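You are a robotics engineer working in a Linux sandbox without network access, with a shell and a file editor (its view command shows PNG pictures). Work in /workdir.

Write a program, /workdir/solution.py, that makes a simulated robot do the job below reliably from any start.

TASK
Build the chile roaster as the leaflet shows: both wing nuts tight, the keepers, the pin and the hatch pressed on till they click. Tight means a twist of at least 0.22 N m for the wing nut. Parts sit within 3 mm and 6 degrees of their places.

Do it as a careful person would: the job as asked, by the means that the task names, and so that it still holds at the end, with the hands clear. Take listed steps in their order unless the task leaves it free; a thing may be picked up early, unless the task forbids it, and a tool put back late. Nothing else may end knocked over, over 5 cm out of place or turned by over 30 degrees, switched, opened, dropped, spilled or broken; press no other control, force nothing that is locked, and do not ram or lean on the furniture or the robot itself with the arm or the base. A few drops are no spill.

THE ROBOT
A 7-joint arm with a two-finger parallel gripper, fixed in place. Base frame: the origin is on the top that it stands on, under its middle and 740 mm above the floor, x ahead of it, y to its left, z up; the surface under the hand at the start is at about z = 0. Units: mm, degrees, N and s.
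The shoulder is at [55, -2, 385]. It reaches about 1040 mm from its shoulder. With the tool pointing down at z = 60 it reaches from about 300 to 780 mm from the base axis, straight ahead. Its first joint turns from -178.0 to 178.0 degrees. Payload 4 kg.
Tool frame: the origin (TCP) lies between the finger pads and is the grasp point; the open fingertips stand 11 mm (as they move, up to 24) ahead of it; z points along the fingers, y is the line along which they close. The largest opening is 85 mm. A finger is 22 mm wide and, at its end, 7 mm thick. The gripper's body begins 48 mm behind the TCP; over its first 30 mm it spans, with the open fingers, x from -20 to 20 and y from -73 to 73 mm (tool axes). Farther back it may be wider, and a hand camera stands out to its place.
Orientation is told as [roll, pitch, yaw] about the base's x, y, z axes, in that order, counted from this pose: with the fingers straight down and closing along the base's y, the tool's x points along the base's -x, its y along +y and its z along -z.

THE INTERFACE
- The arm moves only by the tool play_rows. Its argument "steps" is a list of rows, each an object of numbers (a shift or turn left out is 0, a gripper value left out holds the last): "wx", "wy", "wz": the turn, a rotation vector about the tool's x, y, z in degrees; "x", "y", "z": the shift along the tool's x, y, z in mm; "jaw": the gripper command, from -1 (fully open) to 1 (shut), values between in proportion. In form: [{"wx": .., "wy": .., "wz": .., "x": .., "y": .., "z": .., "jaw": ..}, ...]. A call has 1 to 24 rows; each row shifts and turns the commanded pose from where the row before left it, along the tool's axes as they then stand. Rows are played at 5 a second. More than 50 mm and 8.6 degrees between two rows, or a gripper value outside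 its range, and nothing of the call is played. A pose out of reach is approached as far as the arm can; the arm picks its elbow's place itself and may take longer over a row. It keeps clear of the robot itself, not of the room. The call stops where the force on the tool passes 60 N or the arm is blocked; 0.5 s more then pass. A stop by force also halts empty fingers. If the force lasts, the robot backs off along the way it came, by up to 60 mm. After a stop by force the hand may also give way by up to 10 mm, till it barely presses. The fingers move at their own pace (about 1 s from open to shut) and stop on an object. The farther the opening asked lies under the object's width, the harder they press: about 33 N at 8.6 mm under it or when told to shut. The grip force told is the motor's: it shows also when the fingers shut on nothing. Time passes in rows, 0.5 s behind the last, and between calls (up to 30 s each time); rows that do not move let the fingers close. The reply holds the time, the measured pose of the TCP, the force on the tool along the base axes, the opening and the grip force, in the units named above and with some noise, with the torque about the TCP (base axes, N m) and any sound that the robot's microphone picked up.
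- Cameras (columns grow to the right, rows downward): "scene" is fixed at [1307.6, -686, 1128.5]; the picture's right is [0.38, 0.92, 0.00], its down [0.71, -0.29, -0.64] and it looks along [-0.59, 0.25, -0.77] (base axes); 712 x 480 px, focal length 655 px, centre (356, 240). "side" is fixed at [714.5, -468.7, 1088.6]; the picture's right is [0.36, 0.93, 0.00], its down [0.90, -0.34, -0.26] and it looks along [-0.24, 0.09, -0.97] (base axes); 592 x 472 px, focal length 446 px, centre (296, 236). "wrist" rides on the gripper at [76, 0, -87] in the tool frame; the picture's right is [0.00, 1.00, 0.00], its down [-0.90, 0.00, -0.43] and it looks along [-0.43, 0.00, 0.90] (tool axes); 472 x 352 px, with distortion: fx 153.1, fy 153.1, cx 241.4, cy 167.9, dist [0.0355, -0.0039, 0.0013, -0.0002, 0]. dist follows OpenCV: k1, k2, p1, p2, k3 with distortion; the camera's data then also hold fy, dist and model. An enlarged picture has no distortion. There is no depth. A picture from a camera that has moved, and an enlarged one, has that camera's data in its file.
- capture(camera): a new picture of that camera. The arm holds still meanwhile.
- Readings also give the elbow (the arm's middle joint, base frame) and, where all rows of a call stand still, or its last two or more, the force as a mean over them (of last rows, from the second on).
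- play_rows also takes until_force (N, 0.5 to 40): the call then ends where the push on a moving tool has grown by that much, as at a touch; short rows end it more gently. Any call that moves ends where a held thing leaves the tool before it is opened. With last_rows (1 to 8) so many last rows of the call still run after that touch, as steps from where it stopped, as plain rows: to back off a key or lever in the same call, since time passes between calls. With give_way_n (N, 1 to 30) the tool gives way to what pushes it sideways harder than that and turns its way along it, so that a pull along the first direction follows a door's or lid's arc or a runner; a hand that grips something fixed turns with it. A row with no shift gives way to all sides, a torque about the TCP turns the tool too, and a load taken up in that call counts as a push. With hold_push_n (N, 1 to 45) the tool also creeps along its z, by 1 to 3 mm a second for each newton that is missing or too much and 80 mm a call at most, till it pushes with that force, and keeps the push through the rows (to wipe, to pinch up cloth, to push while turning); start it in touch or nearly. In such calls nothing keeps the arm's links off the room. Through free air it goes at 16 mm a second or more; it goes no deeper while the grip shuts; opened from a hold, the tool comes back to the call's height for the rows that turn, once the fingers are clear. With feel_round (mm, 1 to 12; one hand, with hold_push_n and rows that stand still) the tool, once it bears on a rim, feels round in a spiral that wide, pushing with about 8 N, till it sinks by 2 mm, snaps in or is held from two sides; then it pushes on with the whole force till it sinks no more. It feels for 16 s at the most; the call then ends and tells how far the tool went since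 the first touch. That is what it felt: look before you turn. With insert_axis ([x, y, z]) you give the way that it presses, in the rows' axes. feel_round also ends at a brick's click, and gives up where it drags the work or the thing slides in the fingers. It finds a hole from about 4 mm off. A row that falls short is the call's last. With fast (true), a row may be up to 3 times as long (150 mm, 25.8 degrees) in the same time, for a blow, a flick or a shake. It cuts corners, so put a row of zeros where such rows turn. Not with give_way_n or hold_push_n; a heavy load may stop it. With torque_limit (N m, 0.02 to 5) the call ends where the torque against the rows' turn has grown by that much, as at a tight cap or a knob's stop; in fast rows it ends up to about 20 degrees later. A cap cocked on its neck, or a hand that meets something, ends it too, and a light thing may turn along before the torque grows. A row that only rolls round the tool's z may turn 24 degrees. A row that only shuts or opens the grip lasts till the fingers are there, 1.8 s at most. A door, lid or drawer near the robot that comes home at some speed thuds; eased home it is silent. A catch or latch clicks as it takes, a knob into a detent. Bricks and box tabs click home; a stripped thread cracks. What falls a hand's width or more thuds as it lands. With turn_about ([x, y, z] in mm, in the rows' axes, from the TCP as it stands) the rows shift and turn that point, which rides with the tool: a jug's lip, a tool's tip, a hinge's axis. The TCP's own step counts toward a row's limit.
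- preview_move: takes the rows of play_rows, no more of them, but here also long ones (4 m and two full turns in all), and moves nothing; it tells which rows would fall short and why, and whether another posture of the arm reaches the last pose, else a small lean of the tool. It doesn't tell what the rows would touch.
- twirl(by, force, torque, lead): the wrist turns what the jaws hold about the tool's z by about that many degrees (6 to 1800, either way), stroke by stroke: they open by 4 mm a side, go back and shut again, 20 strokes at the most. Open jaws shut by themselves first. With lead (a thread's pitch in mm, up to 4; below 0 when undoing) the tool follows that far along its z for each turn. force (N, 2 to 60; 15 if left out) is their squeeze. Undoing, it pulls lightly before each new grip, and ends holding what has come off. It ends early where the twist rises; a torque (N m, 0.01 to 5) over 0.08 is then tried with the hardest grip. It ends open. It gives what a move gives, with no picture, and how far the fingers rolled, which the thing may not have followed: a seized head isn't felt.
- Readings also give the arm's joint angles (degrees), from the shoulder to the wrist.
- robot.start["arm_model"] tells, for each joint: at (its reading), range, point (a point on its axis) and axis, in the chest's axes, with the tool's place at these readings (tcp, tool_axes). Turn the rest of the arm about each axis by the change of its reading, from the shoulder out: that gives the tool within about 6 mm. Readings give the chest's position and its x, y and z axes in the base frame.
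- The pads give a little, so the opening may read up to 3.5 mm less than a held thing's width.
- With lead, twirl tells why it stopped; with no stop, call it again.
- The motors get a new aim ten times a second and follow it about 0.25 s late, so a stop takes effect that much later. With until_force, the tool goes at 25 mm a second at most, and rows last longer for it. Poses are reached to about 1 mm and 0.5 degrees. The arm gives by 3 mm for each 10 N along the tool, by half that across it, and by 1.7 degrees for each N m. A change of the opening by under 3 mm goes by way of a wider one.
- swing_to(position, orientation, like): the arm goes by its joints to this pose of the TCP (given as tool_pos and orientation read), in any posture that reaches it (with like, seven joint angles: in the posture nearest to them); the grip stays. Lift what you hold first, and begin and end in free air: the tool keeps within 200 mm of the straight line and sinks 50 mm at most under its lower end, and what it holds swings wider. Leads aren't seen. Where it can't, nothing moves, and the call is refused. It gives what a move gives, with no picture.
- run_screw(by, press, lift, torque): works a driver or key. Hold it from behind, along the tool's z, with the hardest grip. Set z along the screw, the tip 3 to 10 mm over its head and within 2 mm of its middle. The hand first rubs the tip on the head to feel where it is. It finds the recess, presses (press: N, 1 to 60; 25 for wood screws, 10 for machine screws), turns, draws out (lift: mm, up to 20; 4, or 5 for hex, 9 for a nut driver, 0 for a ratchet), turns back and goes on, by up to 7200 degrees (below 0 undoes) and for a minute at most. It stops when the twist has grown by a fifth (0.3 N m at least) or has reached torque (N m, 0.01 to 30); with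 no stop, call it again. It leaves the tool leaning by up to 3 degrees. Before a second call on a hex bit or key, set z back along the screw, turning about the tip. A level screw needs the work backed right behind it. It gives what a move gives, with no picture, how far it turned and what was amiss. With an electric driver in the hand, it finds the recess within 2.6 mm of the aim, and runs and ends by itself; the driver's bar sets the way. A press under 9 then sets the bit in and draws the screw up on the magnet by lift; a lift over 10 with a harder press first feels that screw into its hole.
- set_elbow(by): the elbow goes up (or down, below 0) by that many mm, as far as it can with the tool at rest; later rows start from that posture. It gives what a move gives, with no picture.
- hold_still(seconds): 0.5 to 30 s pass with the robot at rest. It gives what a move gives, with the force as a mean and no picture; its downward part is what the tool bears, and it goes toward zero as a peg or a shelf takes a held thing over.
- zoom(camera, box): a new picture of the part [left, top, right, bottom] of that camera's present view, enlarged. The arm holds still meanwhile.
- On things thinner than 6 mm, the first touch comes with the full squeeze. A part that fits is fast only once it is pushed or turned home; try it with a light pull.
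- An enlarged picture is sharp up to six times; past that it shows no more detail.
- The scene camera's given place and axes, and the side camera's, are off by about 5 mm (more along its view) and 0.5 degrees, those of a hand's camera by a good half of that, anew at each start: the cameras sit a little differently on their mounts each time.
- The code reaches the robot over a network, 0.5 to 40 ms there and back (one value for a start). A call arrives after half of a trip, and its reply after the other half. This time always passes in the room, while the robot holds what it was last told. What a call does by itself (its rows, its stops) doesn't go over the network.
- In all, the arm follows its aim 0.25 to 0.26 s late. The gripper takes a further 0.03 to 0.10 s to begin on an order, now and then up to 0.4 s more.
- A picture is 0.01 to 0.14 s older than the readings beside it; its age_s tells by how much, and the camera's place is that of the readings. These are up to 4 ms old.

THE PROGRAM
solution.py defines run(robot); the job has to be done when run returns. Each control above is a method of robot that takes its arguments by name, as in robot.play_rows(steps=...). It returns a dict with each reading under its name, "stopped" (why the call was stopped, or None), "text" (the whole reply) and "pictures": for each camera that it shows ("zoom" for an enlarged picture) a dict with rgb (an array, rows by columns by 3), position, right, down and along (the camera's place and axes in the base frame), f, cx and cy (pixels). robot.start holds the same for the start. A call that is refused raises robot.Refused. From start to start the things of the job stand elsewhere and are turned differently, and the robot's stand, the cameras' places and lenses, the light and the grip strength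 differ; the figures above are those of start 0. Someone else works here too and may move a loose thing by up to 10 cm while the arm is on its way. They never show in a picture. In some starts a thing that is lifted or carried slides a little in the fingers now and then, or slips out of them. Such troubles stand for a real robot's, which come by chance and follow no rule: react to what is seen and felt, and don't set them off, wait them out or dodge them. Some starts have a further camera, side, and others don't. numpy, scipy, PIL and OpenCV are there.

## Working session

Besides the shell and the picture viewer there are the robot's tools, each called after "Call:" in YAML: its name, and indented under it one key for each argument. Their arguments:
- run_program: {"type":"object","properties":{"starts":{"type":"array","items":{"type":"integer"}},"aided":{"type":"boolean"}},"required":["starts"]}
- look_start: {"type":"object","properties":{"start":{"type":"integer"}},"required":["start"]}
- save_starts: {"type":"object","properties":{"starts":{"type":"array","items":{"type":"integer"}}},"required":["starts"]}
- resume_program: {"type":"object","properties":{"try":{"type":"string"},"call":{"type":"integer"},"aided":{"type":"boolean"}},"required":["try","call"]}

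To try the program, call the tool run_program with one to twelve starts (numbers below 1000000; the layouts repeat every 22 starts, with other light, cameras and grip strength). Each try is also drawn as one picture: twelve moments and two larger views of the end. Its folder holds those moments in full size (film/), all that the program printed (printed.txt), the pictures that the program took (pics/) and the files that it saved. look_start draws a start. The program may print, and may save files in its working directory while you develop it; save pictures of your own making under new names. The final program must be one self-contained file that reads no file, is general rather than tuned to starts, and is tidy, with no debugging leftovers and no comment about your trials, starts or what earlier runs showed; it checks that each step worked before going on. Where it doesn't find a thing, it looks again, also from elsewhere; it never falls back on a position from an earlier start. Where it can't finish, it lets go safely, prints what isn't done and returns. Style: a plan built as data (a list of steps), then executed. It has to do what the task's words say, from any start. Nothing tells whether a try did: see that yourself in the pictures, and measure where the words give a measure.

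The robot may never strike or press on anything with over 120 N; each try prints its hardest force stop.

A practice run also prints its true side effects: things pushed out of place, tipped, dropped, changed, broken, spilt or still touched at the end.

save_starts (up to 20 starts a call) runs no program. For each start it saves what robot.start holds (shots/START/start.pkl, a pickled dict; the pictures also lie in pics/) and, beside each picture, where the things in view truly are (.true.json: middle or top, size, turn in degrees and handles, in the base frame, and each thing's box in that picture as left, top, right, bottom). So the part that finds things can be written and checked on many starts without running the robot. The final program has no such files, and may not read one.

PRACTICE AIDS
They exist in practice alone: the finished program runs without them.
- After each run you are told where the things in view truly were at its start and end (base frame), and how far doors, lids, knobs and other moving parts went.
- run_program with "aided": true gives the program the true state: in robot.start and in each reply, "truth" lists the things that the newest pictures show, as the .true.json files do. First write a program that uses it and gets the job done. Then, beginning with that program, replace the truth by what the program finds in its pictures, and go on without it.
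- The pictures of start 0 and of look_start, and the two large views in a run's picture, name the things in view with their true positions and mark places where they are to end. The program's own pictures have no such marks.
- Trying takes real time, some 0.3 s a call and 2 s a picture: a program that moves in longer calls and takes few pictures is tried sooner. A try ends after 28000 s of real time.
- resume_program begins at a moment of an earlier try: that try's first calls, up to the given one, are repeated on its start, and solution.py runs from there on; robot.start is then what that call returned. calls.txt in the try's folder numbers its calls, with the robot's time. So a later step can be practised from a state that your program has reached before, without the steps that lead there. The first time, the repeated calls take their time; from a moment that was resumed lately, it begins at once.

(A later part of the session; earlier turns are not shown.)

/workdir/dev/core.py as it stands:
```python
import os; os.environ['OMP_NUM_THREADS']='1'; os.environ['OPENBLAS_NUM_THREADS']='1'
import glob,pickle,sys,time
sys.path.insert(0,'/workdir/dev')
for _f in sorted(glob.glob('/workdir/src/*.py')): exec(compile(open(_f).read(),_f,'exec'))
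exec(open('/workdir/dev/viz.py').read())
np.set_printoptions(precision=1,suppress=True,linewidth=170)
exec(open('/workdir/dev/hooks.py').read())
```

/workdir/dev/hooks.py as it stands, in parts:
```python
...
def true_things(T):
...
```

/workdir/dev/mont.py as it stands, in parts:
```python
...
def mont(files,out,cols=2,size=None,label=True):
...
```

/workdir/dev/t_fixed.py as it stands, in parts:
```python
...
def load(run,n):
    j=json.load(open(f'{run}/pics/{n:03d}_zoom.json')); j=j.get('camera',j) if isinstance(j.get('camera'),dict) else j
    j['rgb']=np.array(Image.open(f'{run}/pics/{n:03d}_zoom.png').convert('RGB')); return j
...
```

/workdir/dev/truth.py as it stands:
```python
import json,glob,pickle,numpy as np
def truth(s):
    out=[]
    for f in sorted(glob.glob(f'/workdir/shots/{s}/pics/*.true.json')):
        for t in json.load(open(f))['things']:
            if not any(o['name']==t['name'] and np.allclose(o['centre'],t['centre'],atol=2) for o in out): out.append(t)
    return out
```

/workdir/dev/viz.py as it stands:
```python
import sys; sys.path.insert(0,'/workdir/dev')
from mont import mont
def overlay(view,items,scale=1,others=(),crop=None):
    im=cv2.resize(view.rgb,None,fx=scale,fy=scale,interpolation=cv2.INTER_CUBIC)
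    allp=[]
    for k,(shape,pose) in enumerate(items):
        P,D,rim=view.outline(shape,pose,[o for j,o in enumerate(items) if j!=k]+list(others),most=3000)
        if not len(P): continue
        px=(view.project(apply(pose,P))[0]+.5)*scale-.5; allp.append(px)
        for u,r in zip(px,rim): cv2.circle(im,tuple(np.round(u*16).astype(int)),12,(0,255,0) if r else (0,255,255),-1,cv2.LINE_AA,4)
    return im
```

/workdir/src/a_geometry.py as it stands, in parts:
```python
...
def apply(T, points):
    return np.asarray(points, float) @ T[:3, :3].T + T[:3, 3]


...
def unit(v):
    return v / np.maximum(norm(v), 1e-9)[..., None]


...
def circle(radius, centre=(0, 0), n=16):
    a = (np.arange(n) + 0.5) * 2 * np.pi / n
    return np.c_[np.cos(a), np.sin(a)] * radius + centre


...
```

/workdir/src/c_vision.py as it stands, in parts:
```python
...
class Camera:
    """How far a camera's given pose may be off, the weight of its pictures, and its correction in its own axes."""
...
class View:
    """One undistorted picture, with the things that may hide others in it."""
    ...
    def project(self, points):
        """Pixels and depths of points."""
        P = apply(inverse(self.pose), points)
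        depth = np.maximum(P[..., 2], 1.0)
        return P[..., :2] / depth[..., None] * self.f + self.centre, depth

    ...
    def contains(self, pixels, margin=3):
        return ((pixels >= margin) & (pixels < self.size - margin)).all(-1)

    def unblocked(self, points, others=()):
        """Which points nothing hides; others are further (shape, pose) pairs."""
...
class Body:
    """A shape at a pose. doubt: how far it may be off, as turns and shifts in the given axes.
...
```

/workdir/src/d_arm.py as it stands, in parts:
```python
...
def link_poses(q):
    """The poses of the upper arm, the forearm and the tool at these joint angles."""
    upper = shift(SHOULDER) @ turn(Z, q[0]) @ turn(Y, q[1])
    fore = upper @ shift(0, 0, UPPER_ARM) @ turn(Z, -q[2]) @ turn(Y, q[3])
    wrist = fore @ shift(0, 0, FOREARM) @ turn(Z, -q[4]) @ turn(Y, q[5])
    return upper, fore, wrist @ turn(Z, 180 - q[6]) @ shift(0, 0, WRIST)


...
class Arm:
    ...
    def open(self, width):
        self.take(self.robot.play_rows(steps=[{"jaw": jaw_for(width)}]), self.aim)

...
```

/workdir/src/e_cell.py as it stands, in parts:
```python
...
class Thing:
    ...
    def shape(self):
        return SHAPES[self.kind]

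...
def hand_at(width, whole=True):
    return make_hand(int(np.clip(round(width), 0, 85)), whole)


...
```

Call:
run_program:
  starts: [22,23,24,25,26,27,28,29,30,31]

```text
start 22: the program ran to its end; ended at 22 s after 37 calls; force stops 0; side effects: none; picture: runs/032_start22/film.png
truly, at the start (base frame, mm): roaster base middle [460.0, -285.0, 19.0], turned 0.0 degrees; roaster upright middle [697.0, -395.0, 56.0], turned 167.0 degrees; roaster upright middle [304.0, -410.0, 56.0], turned 93.0 degrees; flame spreader middle [198.0, -271.0, 8.0], turned 1.0 degrees; mesh drum middle [770.0, -159.0, 46.0], turned 13.0 degrees; crank middle [593.0, -447.0, 35.0], turned -37.0 degrees; wing nut middle [445.0, -89.0, 11.0], turned 143.0 degrees; axle keeper middle [897.0, -348.0, 9.0], turned -70.0 degrees; wing nut middle [219.0, -348.0, 11.0], turned -169.0 degrees; axle keeper middle [120.0, -374.0, 9.0], turned -82.0 degrees; drum hatch middle [284.0, -131.0, 15.0], turned -4.0 degrees; linch pin middle [721.0, -237.0, 19.0], turned -150.0 degrees
truly, at the end (base frame, mm): roaster base middle [460.0, -285.0, 19.0], turned 0.0 degrees; roaster upright middle [697.0, -395.0, 56.0], turned 167.0 degrees; roaster upright middle [304.0, -410.0, 56.0], turned 93.0 degrees; flame spreader middle [198.0, -271.0, 8.0], turned 1.0 degrees; mesh drum middle [770.0, -159.0, 46.0], turned 13.0 degrees; crank middle [593.0, -447.0, 35.0], turned -37.0 degrees; wing nut middle [445.0, -89.0, 11.0], turned 143.0 degrees; axle keeper middle [897.0, -348.0, 9.0], turned -70.0 degrees; wing nut middle [219.0, -348.0, 11.0], turned -169.0 degrees; axle keeper middle [120.0, -374.0, 9.0], turned -82.0 degrees; drum hatch middle [284.0, -131.0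, 15.0], turned -4.0 degrees; linch pin middle [721.0, -237.0, 19.0], turned -150.0 degrees; crank holder middle [805.0, -340.0, 46.0], turned 0.0 degrees; chile roaster leaflet middle [504.0, 69.0, 133.0], turned 2.0 degrees
0 layout 0 (base crank drum hatch keeper keeper nut nut pin spreader stand upright upright)

start 23: the program ran to its end; ended at 20 s after 37 calls; force stops 0; side effects: none; picture: runs/032_start23/film.png
truly, at the start (base frame, mm): roaster base middle [484.0, 278.0, 19.0], turned 10.0 degrees; roaster upright middle [-22.0, 427.0, 56.0], turned -172.0 degrees; roaster upright middle [452.0, 464.0, 56.0], turned -27.0 degrees; flame spreader middle [771.0, 443.0, 8.0], turned 147.0 degrees; mesh drum middle [145.0, 292.0, 46.0], turned -178.0 degrees; crank middle [293.0, 458.0, 35.0], turned -115.0 degrees; wing nut middle [402.0, 558.0, 11.0], turned 78.0 degrees; axle keeper middle [363.0, 493.0, 9.0], turned 133.0 degrees; wing nut middle [174.0, 416.0, 11.0], turned -49.0 degrees; axle keeper middle [571.0, 449.0, 9.0], turned -44.0 degrees; drum hatch middle [725.0, 265.0, 15.0], turned 115.0 degrees; linch pin middle [335.0, 517.0, 19.0], turned 116.0 degrees; crank holder middle [95.0, 440.0, 46.0], turned 180.0 degrees
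truly, at the end (base frame, mm): roaster base middle [484.0, 278.0, 19.0], turned 10.0 degrees; roaster upright middle [-22.0, 427.0, 56.0], turned -172.0 degrees; roaster upright middle [452.0, 464.0, 56.0], turned -27.0 degrees; flame spreader middle [771.0, 443.0, 8.0], turned 147.0 degrees; mesh drum middle [145.0, 292.0, 46.0], turned -178.0 degrees; crank middle [293.0, 458.0, 35.0], turned -115.0 degrees; wing nut middle [402.0, 558.0, 11.0], turned 78.0 degrees; axle keeper middle [363.0, 493.0, 9.0], turned 133.0 degrees; wing nut middle [174.0, 416.0, 11.0], turned -49.0 degrees; axle keeper middle [571.0, 449.0, 9.0], turned -44.0 degrees; drum hatch middle [725.0, 265.0, 15.0], turned 115.0 degrees; linch pin middle [335.0, 517.0, 19.0], turned 116.0 degrees; crank holder middle [95.0, 440.0, 46.0], turned 180.0 degrees
0 layout 19 (base crank drum hatch holder keeper keeper nut nut pin spreader stand upright upright)

start 24: the program ran to its end; ended at 17 s after 36 calls; force stops 0; side effects: none; picture: runs/032_start24/film.png
truly, at the start (base frame, mm): roaster base middle [393.0, 393.0, 19.0], turned -179.0 degrees; roaster upright middle [161.0, 454.0, 56.0], turned -46.0 degrees; roaster upright middle [658.0, 414.0, 56.0], turned 90.0 degrees; flame spreader middle [697.0, 323.0, 8.0], turned -167.0 degrees; mesh drum middle [81.0, 272.0, 46.0], turned 176.0 degrees; crank middle [-30.0, 518.0, 35.0], turned -61.0 degrees; wing nut middle [503.0, 289.0, 11.0], turned -13.0 degrees; axle keeper middle [296.0, 270.0, 9.0], turned -177.0 degrees; wing nut middle [332.0, 251.0, 11.0], turned 91.0 degrees; axle keeper middle [356.0, 522.0, 9.0], turned -145.0 degrees; drum hatch middle [713.0, 173.0, 15.0], turned 22.0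 degrees; linch pin middle [261.0, 473.0, 19.0], turned 37.0 degrees; chile roaster leaflet middle [402.0, 25.0, 133.0], turned 174.0 degrees
truly, at the end (base frame, mm): roaster base middle [393.0, 393.0, 19.0], turned -179.0 degrees; roaster upright middle [161.0, 454.0, 56.0], turned -46.0 degrees; roaster upright middle [658.0, 414.0, 56.0], turned 90.0 degrees; flame spreader middle [697.0, 323.0, 8.0], turned -167.0 degrees; mesh drum middle [81.0, 272.0, 46.0], turned 176.0 degrees; crank middle [-30.0, 518.0, 35.0], turned -61.0 degrees; wing nut middle [503.0, 289.0, 11.0], turned -13.0 degrees; axle keeper middle [296.0, 270.0, 9.0], turned -177.0 degrees; wing nut middle [332.0, 251.0, 11.0], turned 91.0 degrees; axle keeper middle [356.0, 522.0, 9.0], turned -145.0 degrees; drum hatch middle [713.0, 173.0, 15.0], turned 22.0 degrees; linch pin middle [261.0, 473.0, 19.0], turned 37.0 degrees; chile roaster leaflet middle [402.0, 25.0, 133.0], turned 174.0 degrees
0 layout 15 (base crank drum hatch keeper keeper leaflet nut nut pin spreader stand upright upright)

start 25: the program ran to its end; ended at 19 s after 36 calls; force stops 0; side effects: none; picture: runs/032_start25/film.png
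truly, at the start (base frame, mm): roaster base middle [445.0, 370.0, 19.0], turned 176.0 degrees; roaster upright middle [205.0, 427.0, 56.0], turned -117.0 degrees; roaster upright middle [778.0, 337.0, 56.0], turned 58.0 degrees; flame spreader middle [667.0, 268.0, 8.0], turned 81.0 degrees; mesh drum middle [118.0, 262.0, 46.0], turned 179.0 degrees; crank middle [35.0, 483.0, 35.0], turned -68.0 degrees; wing nut middle [553.0, 205.0, 11.0], turned 108.0 degrees; axle keeper middle [544.0, 480.0, 9.0], turned -96.0 degrees; wing nut middle [327.0, 484.0, 11.0], turned 43.0 degrees; axle keeper middle [405.0, 181.0, 9.0], turned 64.0 degrees; drum hatch middle [772.0, 80.0, 15.0], turned 173.0 degrees; linch pin middle [220.0, 501.0, 19.0], turned -158.0 degrees; chile roaster leaflet middle [443.0, 2.0, 133.0], turned 179.0 degrees
truly, at the end (base frame, mm): roaster base middle [445.0, 370.0, 19.0], turned 176.0 degrees; roaster upright middle [205.0, 427.0, 56.0], turned -117.0 degrees; roaster upright middle [778.0, 337.0, 56.0], turned 58.0 degrees; flame spreader middle [667.0, 268.0, 8.0], turned 81.0 degrees; mesh drum middle [118.0, 262.0, 46.0], turned 179.0 degrees; crank middle [35.0, 483.0, 35.0], turned -68.0 degrees; wing nut middle [553.0, 205.0, 11.0], turned 108.0 degrees; axle keeper middle [544.0, 480.0, 9.0], turned -96.0 degrees; wing nut middle [327.0, 484.0, 11.0], turned 43.0 degrees; axle keeper middle [405.0, 181.0, 9.0], turned 64.0 degrees; drum hatch middle [772.0, 80.0, 15.0], turned 173.0 degrees; linch pin middle [220.0, 501.0, 19.0], turned -158.0 degrees; crank holder middle [95.0, 390.0, 46.0], turned -180.0 degrees
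0 layout 6 (base crank drum hatch keeper keeper leaflet nut nut pin spreader stand upright upright)

start 26: the program ran to its end; ended at 21 s after 38 calls; force stops 0; side effects: none; picture: runs/032_start26/film.png
truly, at the start (base frame, mm): roaster base middle [494.0, 308.0, 19.0], turned -178.0 degrees; roaster upright middle [232.0, 431.0, 56.0], turned -90.0 degrees; roaster upright middle [635.0, 148.0, 56.0], turned -146.0 degrees; flame spreader middle [880.0, 211.0, 8.0], turned -166.0 degrees; mesh drum middle [298.0, 148.0, 46.0], turned 175.0 degrees; crank middle [165.0, 374.0, 16.0], turned -8.0 degrees; wing nut middle [354.0, 440.0, 11.0], turned 70.0 degrees; axle keeper middle [91.0, 323.0, 9.0], turned -156.0 degrees; wing nut middle [546.0, 110.0, 11.0], turned -152.0 degrees; axle keeper middle [760.0, 220.0, 9.0], turned 37.0 degrees; drum hatch middle [777.0, 359.0, 15.0], turned 57.0 degrees; linch pin middle [109.0, 438.0, 19.0], turned -7.0 degrees; chile roaster leaflet middle [399.0, -51.0, 133.0], turned 178.0 degrees
truly, at the end (base frame, mm): roaster base middle [494.0, 308.0, 19.0], turned -178.0 degrees; roaster upright middle [232.0, 431.0, 56.0], turned -90.0 degrees; roaster upright middle [635.0, 148.0, 56.0], turned -146.0 degrees; flame spreader middle [880.0, 211.0, 8.0], turned -166.0 degrees; mesh drum middle [298.0, 148.0, 46.0], turned 175.0 degrees; crank middle [165.0, 374.0, 16.0], turned -8.0 degrees; wing nut middle [354.0, 440.0, 11.0], turned 70.0 degrees; axle keeper middle [91.0, 323.0, 9.0], turned -156.0 degrees; wing nut middle [546.0, 110.0, 11.0], turned -152.0 degrees; axle keeper middle [760.0, 220.0, 9.0], turned 37.0 degrees; drum hatch middle [777.0, 359.0, 15.0], turned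 57.0 degrees; linch pin middle [109.0, 438.0, 19.0], turned -7.0 degrees; crank holder middle [186.0, 331.0, 46.0], turned 155.0 degrees
0 layout 18 (base crank drum hatch keeper keeper leaflet nut nut pin spreader stand upright upright)

start 27: the program ran to its end; ended at 23 s after 37 calls; force stops 0; side effects: none; picture: runs/032_start27/film.png
truly, at the start (base frame, mm): roaster base middle [390.0, 385.0, 19.0], turned 180.0 degrees; roaster upright middle [417.0, 247.0, 56.0], turned -76.0 degrees; roaster upright middle [573.0, 502.0, 56.0], turned 85.0 degrees; flame spreader middle [766.0, 372.0, 8.0], turned -32.0 degrees; mesh drum middle [70.0, 271.0, 46.0], turned -171.0 degrees; crank middle [-19.0, 502.0, 35.0], turned -67.0 degrees; wing nut middle [325.0, 278.0, 11.0], turned 60.0 degrees; axle keeper middle [161.0, 433.0, 9.0], turned -26.0 degrees; wing nut middle [656.0, 305.0, 11.0], turned 102.0 degrees; axle keeper middle [630.0, 400.0, 9.0], turned -61.0 degrees; drum hatch middle [549.0, 235.0, 15.0], turned -73.0 degrees; linch pin middle [381.0, 468.0, 7.0], turned 23.0 degrees; chile roaster leaflet middle [457.0, 40.0, 133.0], turned -175.0 degrees
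truly, at the end (base frame, mm): roaster base middle [390.0, 385.0, 19.0], turned 180.0 degrees; roaster upright middle [417.0, 247.0, 56.0], turned -76.0 degrees; roaster upright middle [573.0, 502.0, 56.0], turned 85.0 degrees; flame spreader middle [766.0, 372.0, 8.0], turned -32.0 degrees; mesh drum middle [70.0, 271.0, 46.0], turned -171.0 degrees; crank middle [-19.0, 502.0, 35.0], turned -67.0 degrees; wing nut middle [325.0, 278.0, 11.0], turned 60.0 degrees; axle keeper middle [161.0, 433.0, 9.0], turned -26.0 degrees; wing nut middle [656.0, 305.0, 11.0], turned 102.0 degrees; axle keeper middle [630.0, 400.0, 9.0], turned -61.0 degrees; drum hatch middle [549.0, 235.0, 15.0], turned -73.0 degrees; linch pin middle [381.0, 468.0, 7.0], turned 23.0 degrees; crank holder middle [45.0, 440.0, 46.0], turned 180.0 degrees
0 layout 2 (base crank drum hatch keeper keeper leaflet nut nut pin spreader stand upright upright)

start 28: the program ran to its end; ended at 20 s after 37 calls; force stops 0; side effects: none; picture: runs/032_start28/film.png
truly, at the start (base frame, mm): roaster base middle [466.0, 406.0, 19.0], turned -175.0 degrees; roaster upright middle [223.0, 534.0, 56.0], turned 105.0 degrees; roaster upright middle [725.0, 466.0, 56.0], turned -81.0 degrees; flame spreader middle [730.0, 365.0, 8.0], turned 178.0 degrees; mesh drum middle [117.0, 289.0, 46.0], turned -171.0 degrees; crank middle [153.0, 418.0, 35.0], turned -7.0 degrees; wing nut middle [449.0, 227.0, 11.0], turned 42.0 degrees; axle keeper middle [-51.0, 530.0, 9.0], turned -48.0 degrees; wing nut middle [519.0, 269.0, 11.0], turned 115.0 degrees; axle keeper middle [526.0, 535.0, 9.0], turned -175.0 degrees; drum hatch middle [744.0, 258.0, 15.0], turned -78.0 degrees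; linch pin middle [343.0, 538.0, 19.0], turned -11.0 degrees; chile roaster leaflet middle [422.0, 41.0, 133.0], turned -168.0 degrees
truly, at the end (base frame, mm): roaster base middle [466.0, 406.0, 19.0], turned -175.0 degrees; roaster upright middle [223.0, 534.0, 56.0], turned 105.0 degrees; roaster upright middle [725.0, 466.0, 56.0], turned -81.0 degrees; flame spreader middle [730.0, 365.0, 8.0], turned 178.0 degrees; mesh drum middle [117.0, 289.0, 46.0], turned -171.0 degrees; crank middle [153.0, 418.0, 35.0], turned -7.0 degrees; wing nut middle [449.0, 227.0, 11.0], turned 42.0 degrees; axle keeper middle [-51.0, 530.0, 9.0], turned -48.0 degrees; wing nut middle [519.0, 269.0, 11.0], turned 115.0 degrees; axle keeper middle [526.0, 535.0, 9.0], turned -175.0 degrees; drum hatch middle [744.0, 258.0, 15.0], turned -78.0 degrees; linch pin middle [343.0, 538.0, 19.0], turned -11.0 degrees; crank holder middle [105.0, 485.0, 46.0], turned 153.0 degrees
0 layout 18 (base crank drum hatch keeper keeper leaflet nut nut pin spreader stand upright upright)

start 29: the program ran to its end; ended at 3 s after 19 calls; force stops 0; side effects: none; picture: runs/032_start29/film.png
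truly, at the start (base frame, mm): roaster base middle [513.0, -39.0, 19.0], turned 135.0 degrees; roaster upright middle [487.0, 209.0, 56.0], turned 9.0 degrees; roaster upright middle [665.0, -29.0, 56.0], turned -133.0 degrees; flame spreader middle [613.0, -318.0, 8.0], turned -130.0 degrees; mesh drum middle [208.0, 106.0, 46.0], turned 126.0 degrees; crank middle [423.0, 208.0, 10.0], turned -69.0 degrees; wing nut middle [617.0, 59.0, 11.0], turned -52.0 degrees; axle keeper middle [324.0, -51.0, 9.0], turned -119.0 degrees; wing nut middle [361.0, -143.0, 11.0], turned -170.0 degrees; axle keeper middle [829.0, -240.0, 9.0], turned 43.0 degrees; drum hatch middle [471.0, -202.0, 15.0], turned 49.0 degrees; linch pin middle [366.0, 292.0, 19.0], turned 83.0 degrees; crank holder middle [313.0, 206.0, 46.0], turned 159.0 degrees; chile roaster leaflet middle [309.0, -288.0, 133.0], turned 135.0 degrees
truly, at the end (base frame, mm): roaster base middle [513.0, -39.0, 19.0], turned 135.0 degrees; roaster upright middle [487.0, 209.0, 56.0], turned 9.0 degrees; roaster upright middle [665.0, -29.0, 56.0], turned -133.0 degrees; flame spreader middle [613.0, -318.0, 8.0], turned -130.0 degrees; mesh drum middle [208.0, 106.0, 46.0], turned 126.0 degrees; crank middle [423.0, 208.0, 10.0], turned -69.0 degrees; wing nut middle [617.0, 59.0, 11.0], turned -52.0 degrees; axle keeper middle [324.0, -51.0, 9.0], turned -119.0 degrees; wing nut middle [361.0, -143.0, 11.0], turned -170.0 degrees; axle keeper middle [829.0, -240.0, 9.0], turned 43.0 degrees; drum hatch middle [471.0, -202.0, 15.0], turned 49.0 degrees; linch pin middle [366.0, 292.0, 19.0], turned 83.0 degrees; crank holder middle [313.0, 206.0, 46.0], turned 159.0 degrees
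0 layout 2 (base crank drum hatch keeper keeper leaflet nut nut pin spreader stand upright upright)
3 there is no free way for the arm
3 there is no free way for the arm
3 there is no free way for the arm

start 30: the program ran to its end; ended at 22 s after 33 calls; force stops 0; side effects: none; picture: runs/032_start30/film.png
truly, at the start (base frame, mm): roaster base middle [440.0, 285.0, 19.0], turned 180.0 degrees; roaster upright middle [208.0, 396.0, 56.0], turned -155.0 degrees; roaster upright middle [617.0, 420.0, 56.0], turned 178.0 degrees; flame spreader middle [767.0, 349.0, 8.0], turned 173.0 degrees; mesh drum middle [262.0, 134.0, 46.0], turned 0.0 degrees; crank middle [28.0, 313.0, 35.0], turned 87.0 degrees; wing nut middle [201.0, 219.0, 11.0], turned 179.0 degrees; axle keeper middle [494.0, 459.0, 9.0], turned -121.0 degrees; wing nut middle [383.0, 447.0, 11.0], turned 151.0 degrees; axle keeper middle [303.0, 432.0, 9.0], turned -76.0 degrees; drum hatch middle [692.0, 203.0, 15.0], turned 162.0 degrees; linch pin middle [128.0, 329.0, 19.0], turned 64.0 degrees; chile roaster leaflet middle [541.0, -64.0, 133.0], turned -171.0 degrees
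truly, at the end (base frame, mm): roaster base middle [440.0, 285.0, 19.0], turned 180.0 degrees; roaster upright middle [208.0, 396.0, 56.0], turned -155.0 degrees; roaster upright middle [617.0, 420.0, 56.0], turned 178.0 degrees; flame spreader middle [767.0, 349.0, 8.0], turned 173.0 degrees; mesh drum middle [262.0, 134.0, 46.0], turned 0.0 degrees; crank middle [28.0, 313.0, 35.0], turned 87.0 degrees; wing nut middle [201.0, 219.0, 11.0], turned 179.0 degrees; axle keeper middle [494.0, 459.0, 9.0], turned -121.0 degrees; wing nut middle [383.0, 447.0, 11.0], turned 151.0 degrees; axle keeper middle [303.0, 432.0, 9.0], turned -76.0 degrees; drum hatch middle [692.0, 203.0, 15.0], turned 162.0 degrees; linch pin middle [128.0, 329.0, 19.0], turned 64.0 degrees; crank holder middle [102.0, 386.0, 46.0], turned 175.0 degrees; chile roaster leaflet middle [541.0, -64.0, 133.0], turned -171.0 degrees
0 layout 13 (base crank drum hatch holder keeper keeper nut nut pin spreader stand upright upright)
13 a move was stopped (stopped in row 3: the arm was blocked (hand on something outside); the commanded pose is n

start 31: the program ran to its end; ended at 20 s after 37 calls; force stops 0; side effects: none; picture: runs/032_start31/film.png
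truly, at the start (base frame, mm): roaster base middle [180.0, 513.0, 19.0], turned -135.0 degrees; roaster upright middle [-7.0, 364.0, 56.0], turned 102.0 degrees; roaster upright middle [389.0, 841.0, 56.0], turned 129.0 degrees; flame spreader middle [464.0, 690.0, 8.0], turned 89.0 degrees; mesh drum middle [200.0, 335.0, 46.0], turned -136.0 degrees; crank middle [-170.0, 259.0, 35.0], turned 90.0 degrees; wing nut middle [331.0, 655.0, 11.0], turned -70.0 degrees; axle keeper middle [111.0, 601.0, 9.0], turned 58.0 degrees; wing nut middle [-80.0, 476.0, 11.0], turned 163.0 degrees; axle keeper middle [300.0, 463.0, 9.0], turned -130.0 degrees; drum hatch middle [387.0, 514.0, 15.0], turned -134.0 degrees; linch pin middle [-96.0, 218.0, 19.0], turned -91.0 degrees; chile roaster leaflet middle [422.0, 258.0, 133.0], turned -142.0 degrees; crank holder middle [-103.0, 308.0, 46.0], turned -135.0 degrees
truly, at the end (base frame, mm): roaster base middle [180.0, 513.0, 19.0], turned -135.0 degrees; roaster upright middle [-7.0, 364.0, 56.0], turned 102.0 degrees; roaster upright middle [389.0, 841.0, 56.0], turned 129.0 degrees; flame spreader middle [464.0, 690.0, 8.0], turned 89.0 degrees; mesh drum middle [200.0, 335.0, 46.0], turned -136.0 degrees; crank middle [-170.0, 259.0, 35.0], turned 90.0 degrees; wing nut middle [331.0, 655.0, 11.0], turned -70.0 degrees; axle keeper middle [111.0, 601.0, 9.0], turned 58.0 degrees; wing nut middle [-80.0, 476.0, 11.0], turned 163.0 degrees; axle keeper middle [300.0, 463.0, 9.0], turned -130.0 degrees; drum hatch middle [387.0, 514.0, 15.0], turned -134.0 degrees; linch pin middle [-96.0, 218.0, 19.0], turned -91.0 degrees; crank holder middle [-103.0, 308.0, 46.0], turned -135.0 degrees; chile roaster leaflet middle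 [422.0, 258.0, 133.0], turned -142.0 degrees
0 layout 10 (base crank drum hatch holder keeper keeper nut nut pin spreader stand upright upright)
```

```bash
cd /workdir
ls runs/032_start30; cat > dev/sv.py <<'E'
def survey(run):
    d=pickle.load(open(run+'/survey.pkl','rb')); out=[]; cams={}
    for name,p,pose,q,w in d['views']:
        p=dict(p); p['rgb']=cv2.imdecode(p['rgb'],1)
        cam=cams.setdefault(name,Camera((0.3,0.3,0.3,3,3,4)) if name=='wrist' else Camera((0.6,0.6,0.6,5,5,10),.35))
        v=View(p,cam,[(hand_at(w,name!='wrist'),pose)]+([] if name=='wrist' else list(zip(LINKS,link_poses(q))))); v.name=name; out.append(v)
    return out
E
cat > /tmp/a.py <<'E'
exec(open('/workdir/dev/core.py').read()); exec(open('/workdir/dev/sv.py').read())
ims=[]
for s in range(22,32):
    V=survey(f'runs/032_start{s}'); print(s,[v.name for v in V]); ims.append(V[0].rgb)
V=survey('runs/032_start23')
mont(ims+[V[-1].rgb,V[-2].rgb],'pics/m.png',3,(640,432))
E
python /tmp/a.py
```

```text
calls.txt
film
film.png
pics
printed.txt
solution.py
survey.pkl
22 ['scene', 'side', 'wrist', 'wrist', 'wrist']
23 ['scene', 'side', 'wrist', 'wrist', 'wrist']
24 ['scene', 'side', 'wrist', 'wrist', 'wrist']
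25 ['scene', 'side', 'wrist', 'wrist', 'wrist']
26 ['scene', 'side', 'wrist', 'wrist', 'wrist']
27 ['scene', 'side', 'wrist', 'wrist', 'wrist']
28 ['scene', 'side', 'wrist', 'wrist', 'wrist']
29 ['scene', 'side']
30 ['scene', 'side', 'wrist', 'wrist']
31 ['scene', 'side', 'wrist', 'wrist', 'wrist']
```

View /workdir/pics/m.png

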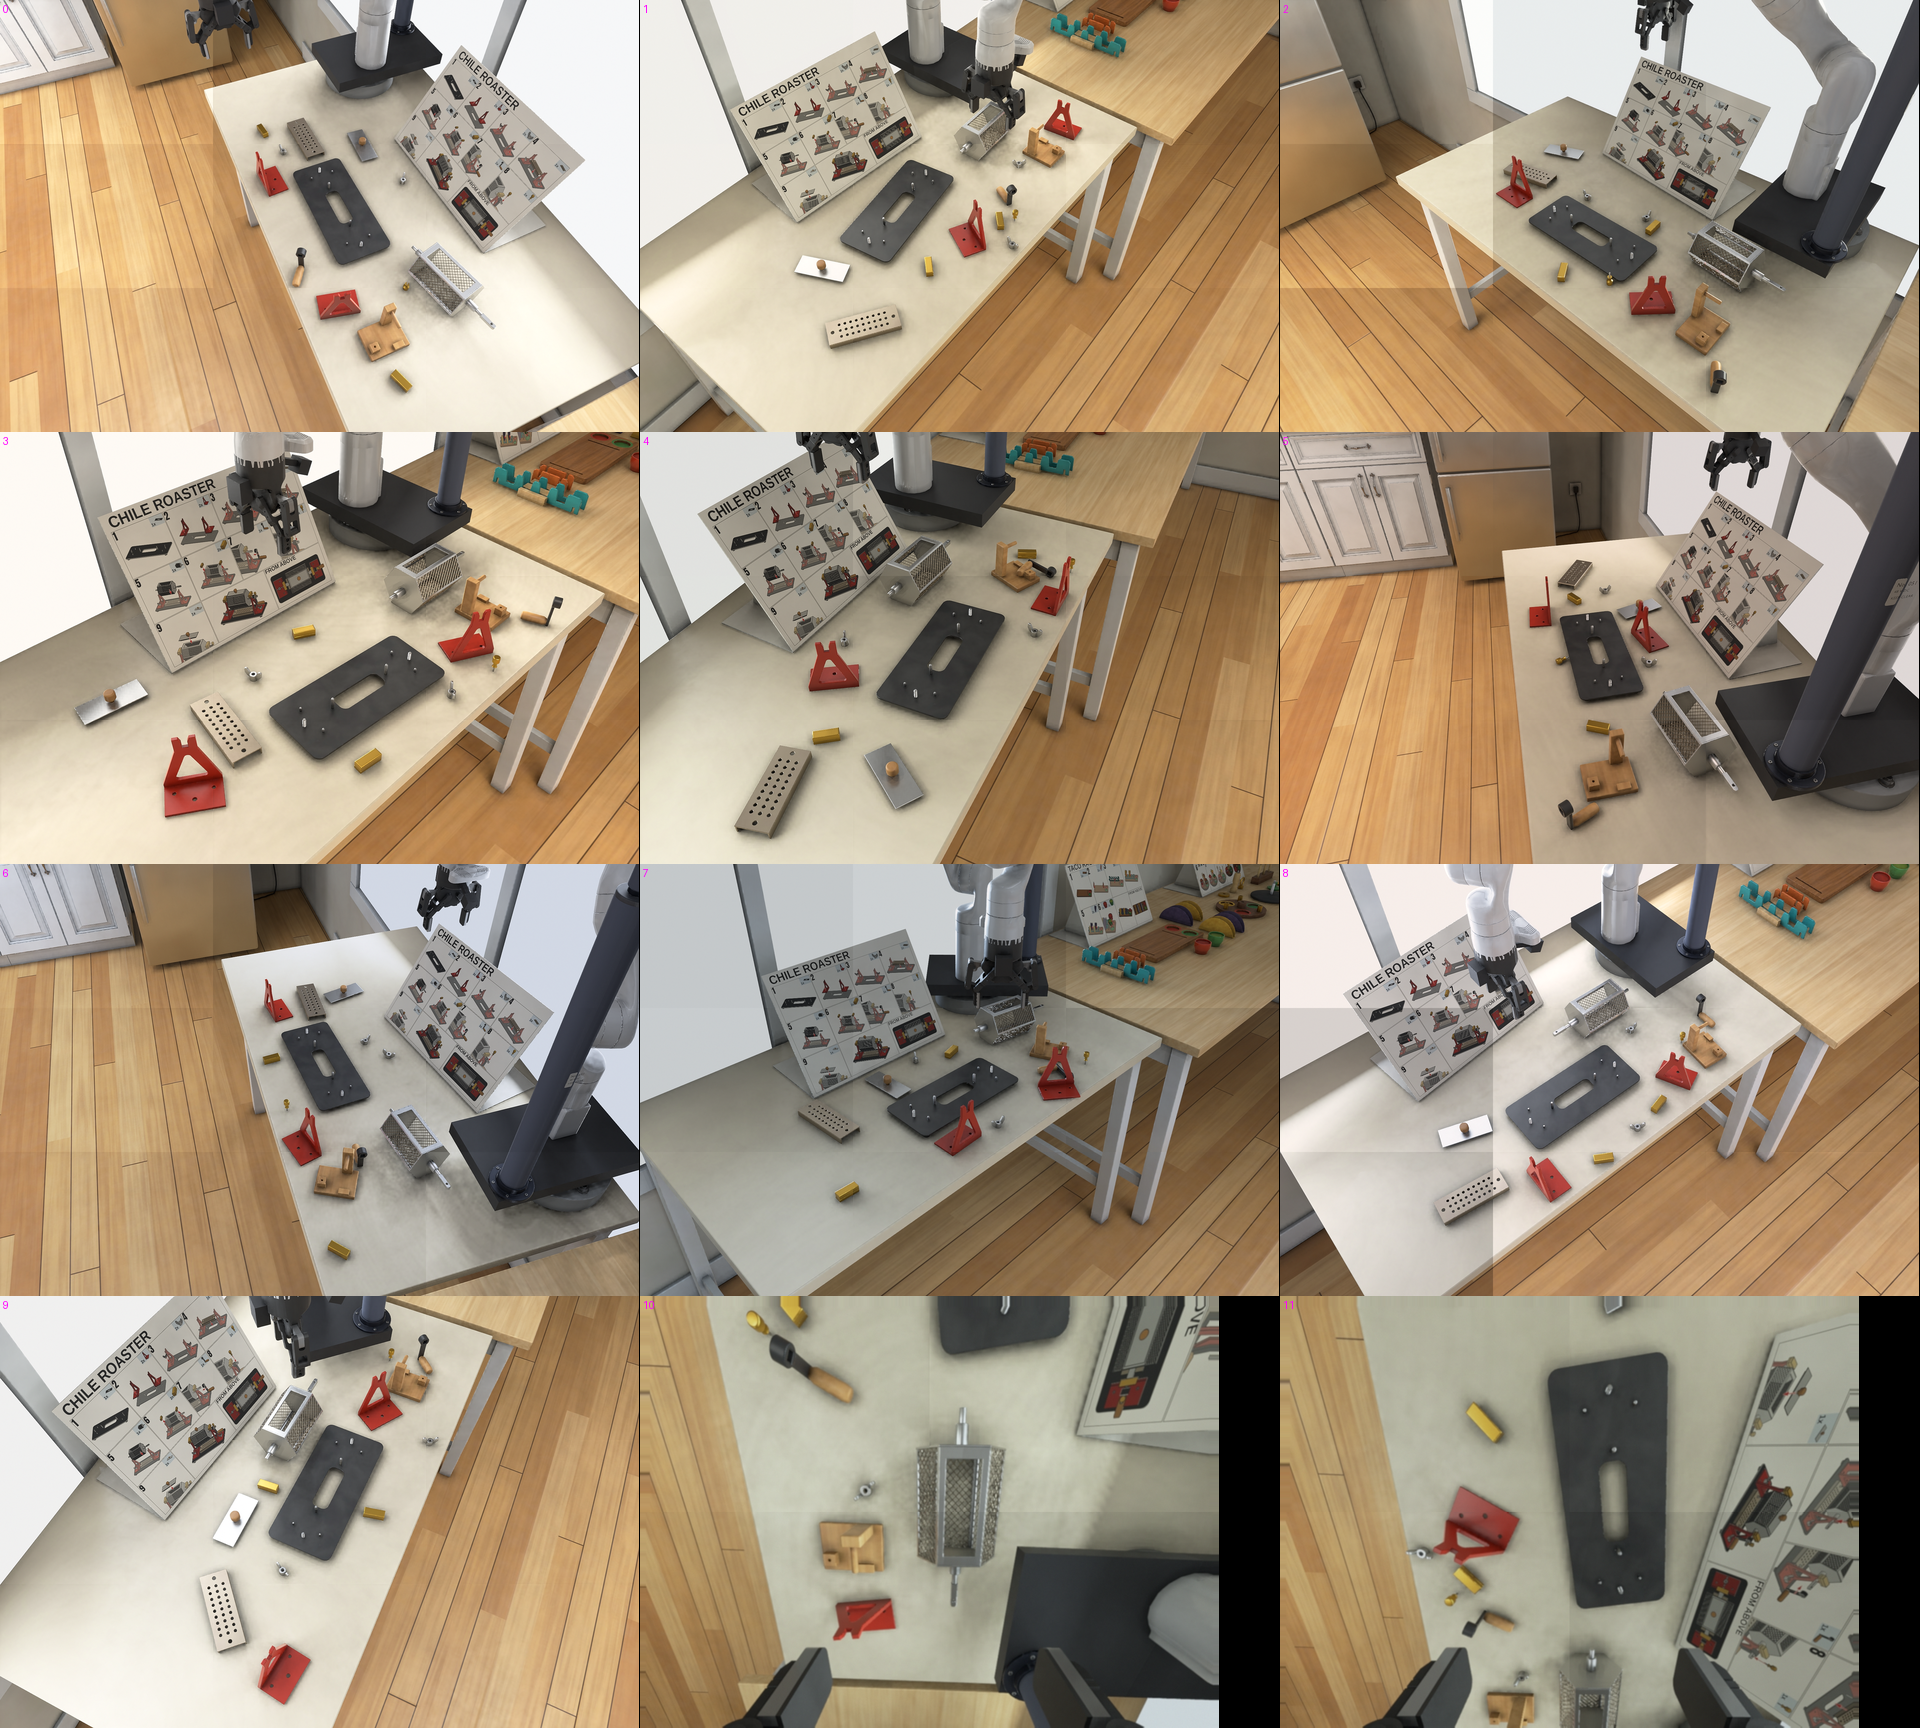

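```bash
cd /workdir; cat > /tmp/a.py <<'E'
exec(open('/workdir/dev/core.py').read()); exec(open('/workdir/dev/sv.py').read())
from truth import truth
import collections
S=collections.defaultdict(list)
for s in range(22,32):
    T=[t for t in true_things(truth(s%22)) if not(t.kind in('crank','pin') and abs(t.pose[2,2])<.9)]
    for v in survey(f'runs/032_start{s}'):
        b=[t for t in T if t.kind=='base'][0]
        ring=apply(b.pose,np.c_[circle(1,n=200)*(185,100),np.zeros(200)]); px=v.project(ring)[0]; px=px[v.contains(px)].astype(int)
        if len(px)<60: continue
        white=np.median(v.rgb[px[:,1],px[:,0]],0); S['W'+v.name].append(white[None])
        for t in T:
            if t.kind=='leaflet' or not v.contains(v.project(t.middle)[0],20): continue
            B=Body(t.shape,t.pose,(.01,.01,3,10,10,.01)); fit([B],[v],[(o.shape,o.pose) for o in T if o is not t],reach=14)
            if B.support<.7: continue
            P,N,M=t.shape.skin; P=apply(B.pose,P); N=N@B.pose[:3,:3].T
            ok=(np.sum(unit(v.pose[:3,3]-P)*N,1)>.3)&v.contains(v.project(P)[0])&v.unblocked(P,[(t.shape,B.pose)]+[(o.shape,o.pose) for o in T if o is not t])
            px=v.project(P[ok])[0].round().astype(int); c=(v.rgb[px[:,1],px[:,0]]+8.)/(white+8)
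            for m in set(M[ok]):
                x=c[M[ok]==m]; S[t.kind+' '+m].append(x[np.linspace(0,len(x)-1,60).astype(int)])
        for nm,z,pts in (('table',0,ring),):
            px=v.project(pts)[0]; px=px[v.contains(px)].astype(int); S[nm].append((v.rgb[px[:,1],px[:,0]]+8.)/(white+8))
        if v.name=='scene': S['floor'].append(((v.rgb[-200::10,:200:10] if s in(22,24,27,28) else v.rgb[-200::10,-200::10]).reshape(-1,3)+8.)/(white+8))
np.set_printoptions(precision=2,suppress=True,linewidth=200)
import matplotlib; 
E
sed -i '$d' /tmp/a.py; cat >> /tmp/a.py <<'E'
for k in sorted(S):
    c=np.vstack(S[k])
    if k[0]=='W': print(k,c.min(0),c.max(0),np.log(c[:,0]/c[:,1]).min().round(2),np.log(c[:,0]/c[:,1]).max().round(2),np.log(c[:,1]/c[:,2]).min().round(2),np.log(c[:,1]/c[:,2]).max().round(2)); continue
    L=np.log(c); f=np.c_[c.mean(1),L[:,0]-L[:,1],L[:,1]-L[:,2]]
    print(f'{k:16s}',len(S[k]),*[np.percentile(f[:,i],[5,25,50,75,95]) for i in range(3)])
E
time python /tmp/a.py
```

```text
Wscene [127.5 126.  118. ] [211. 198. 189.] 0.01 0.11 0.05 0.16
Wside [137. 134. 121.] [227.5 216.5 200. ] 0.0 0.06 0.05 0.18
Wwrist [139.  135.5 116. ] [208.  207.  195.5] -0.02 0.05 0.03 0.16
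base dark        37 [0.35 0.39 0.43 0.48 0.77] [-0.06 -0.05 -0.04 -0.02  0.  ] [-0.13 -0.12 -0.11 -0.09 -0.01]
base steel       37 [0.22 0.34 0.48 0.77 1.19] [-0.07 -0.05 -0.04 -0.02 -0.01] [-0.14 -0.12 -0.1  -0.09 -0.04]
crank dark       25 [0.27 0.34 0.39 0.47 0.68] [-0.06 -0.03 -0.    0.02  0.08] [-0.13 -0.1  -0.04 -0.    0.05]
crank wood       25 [0.5  0.65 0.76 0.86 1.01] [0.13 0.18 0.2  0.22 0.24] [0.14 0.22 0.25 0.29 0.32]
drum mesh        32 [0.4  0.56 0.71 0.87 1.19] [-0.06 -0.03 -0.01  0.01  0.04] [-0.13 -0.07 -0.01  0.01  0.05]
drum steel       32 [0.49 0.68 0.82 1.07 1.39] [-0.06 -0.04 -0.03 -0.01  0.01] [-0.13 -0.1  -0.08 -0.05 -0.  ]
floor            10 [0.77 0.87 0.96 1.11 1.22] [0.12 0.15 0.19 0.23 0.25] [0.22 0.24 0.26 0.29 0.33]
hatch dark       7 [0.27 0.41 0.46 0.47 0.55] [0.1  0.13 0.17 0.2  0.97] [0.02 0.08 0.1  0.14 0.19]
hatch steel      31 [0.63 0.88 1.11 1.25 1.4 ] [-0.08 -0.06 -0.04 -0.02  0.  ] [-0.15 -0.13 -0.11 -0.08 -0.05]
hatch wood       30 [0.47 0.57 0.73 0.84 1.  ] [0.08 0.18 0.21 0.23 0.26] [0.03 0.15 0.22 0.26 0.33]
holder wood      12 [0.46 0.64 0.74 0.81 0.92] [0.17 0.2  0.22 0.24 0.27] [0.17 0.25 0.27 0.3  0.35]
keeper gold      65 [0.44 0.55 0.67 0.86 1.05] [0.06 0.14 0.19 0.21 0.23] [0.29 0.56 0.7  0.76 0.88]
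nut steel        67 [0.41 0.59 0.72 0.95 1.26] [-0.06 -0.04 -0.02 -0.    0.01] [-0.13 -0.1  -0.06 -0.01  0.02]
pin gold         23 [0.45 0.54 0.61 0.73 1.05] [0.03 0.14 0.19 0.22 0.26] [0.16 0.44 0.64 0.78 0.93]
pin steel        18 [0.48 0.58 0.66 0.75 0.9 ] [-0.    0.02  0.04  0.09  0.15] [-0.04  0.01  0.05  0.2   0.39]
spreader tan     29 [0.42 0.73 0.87 1.03 1.32] [0.01 0.03 0.04 0.05 0.07] [-0.03 -0.01  0.01  0.02  0.09]
table            46 [0.39 0.75 1.   1.08 1.18] [-0.05 -0.01 -0.    0.    0.02] [-0.11 -0.02 -0.    0.    0.01]
upright red      62 [0.36 0.47 0.54 0.61 0.78] [0.41 0.67 0.85 0.95 1.09] [-0.07 -0.01  0.04  0.09  0.16]
real	0m41.783s
user	0m38.835s
sys	0m0.316s
```

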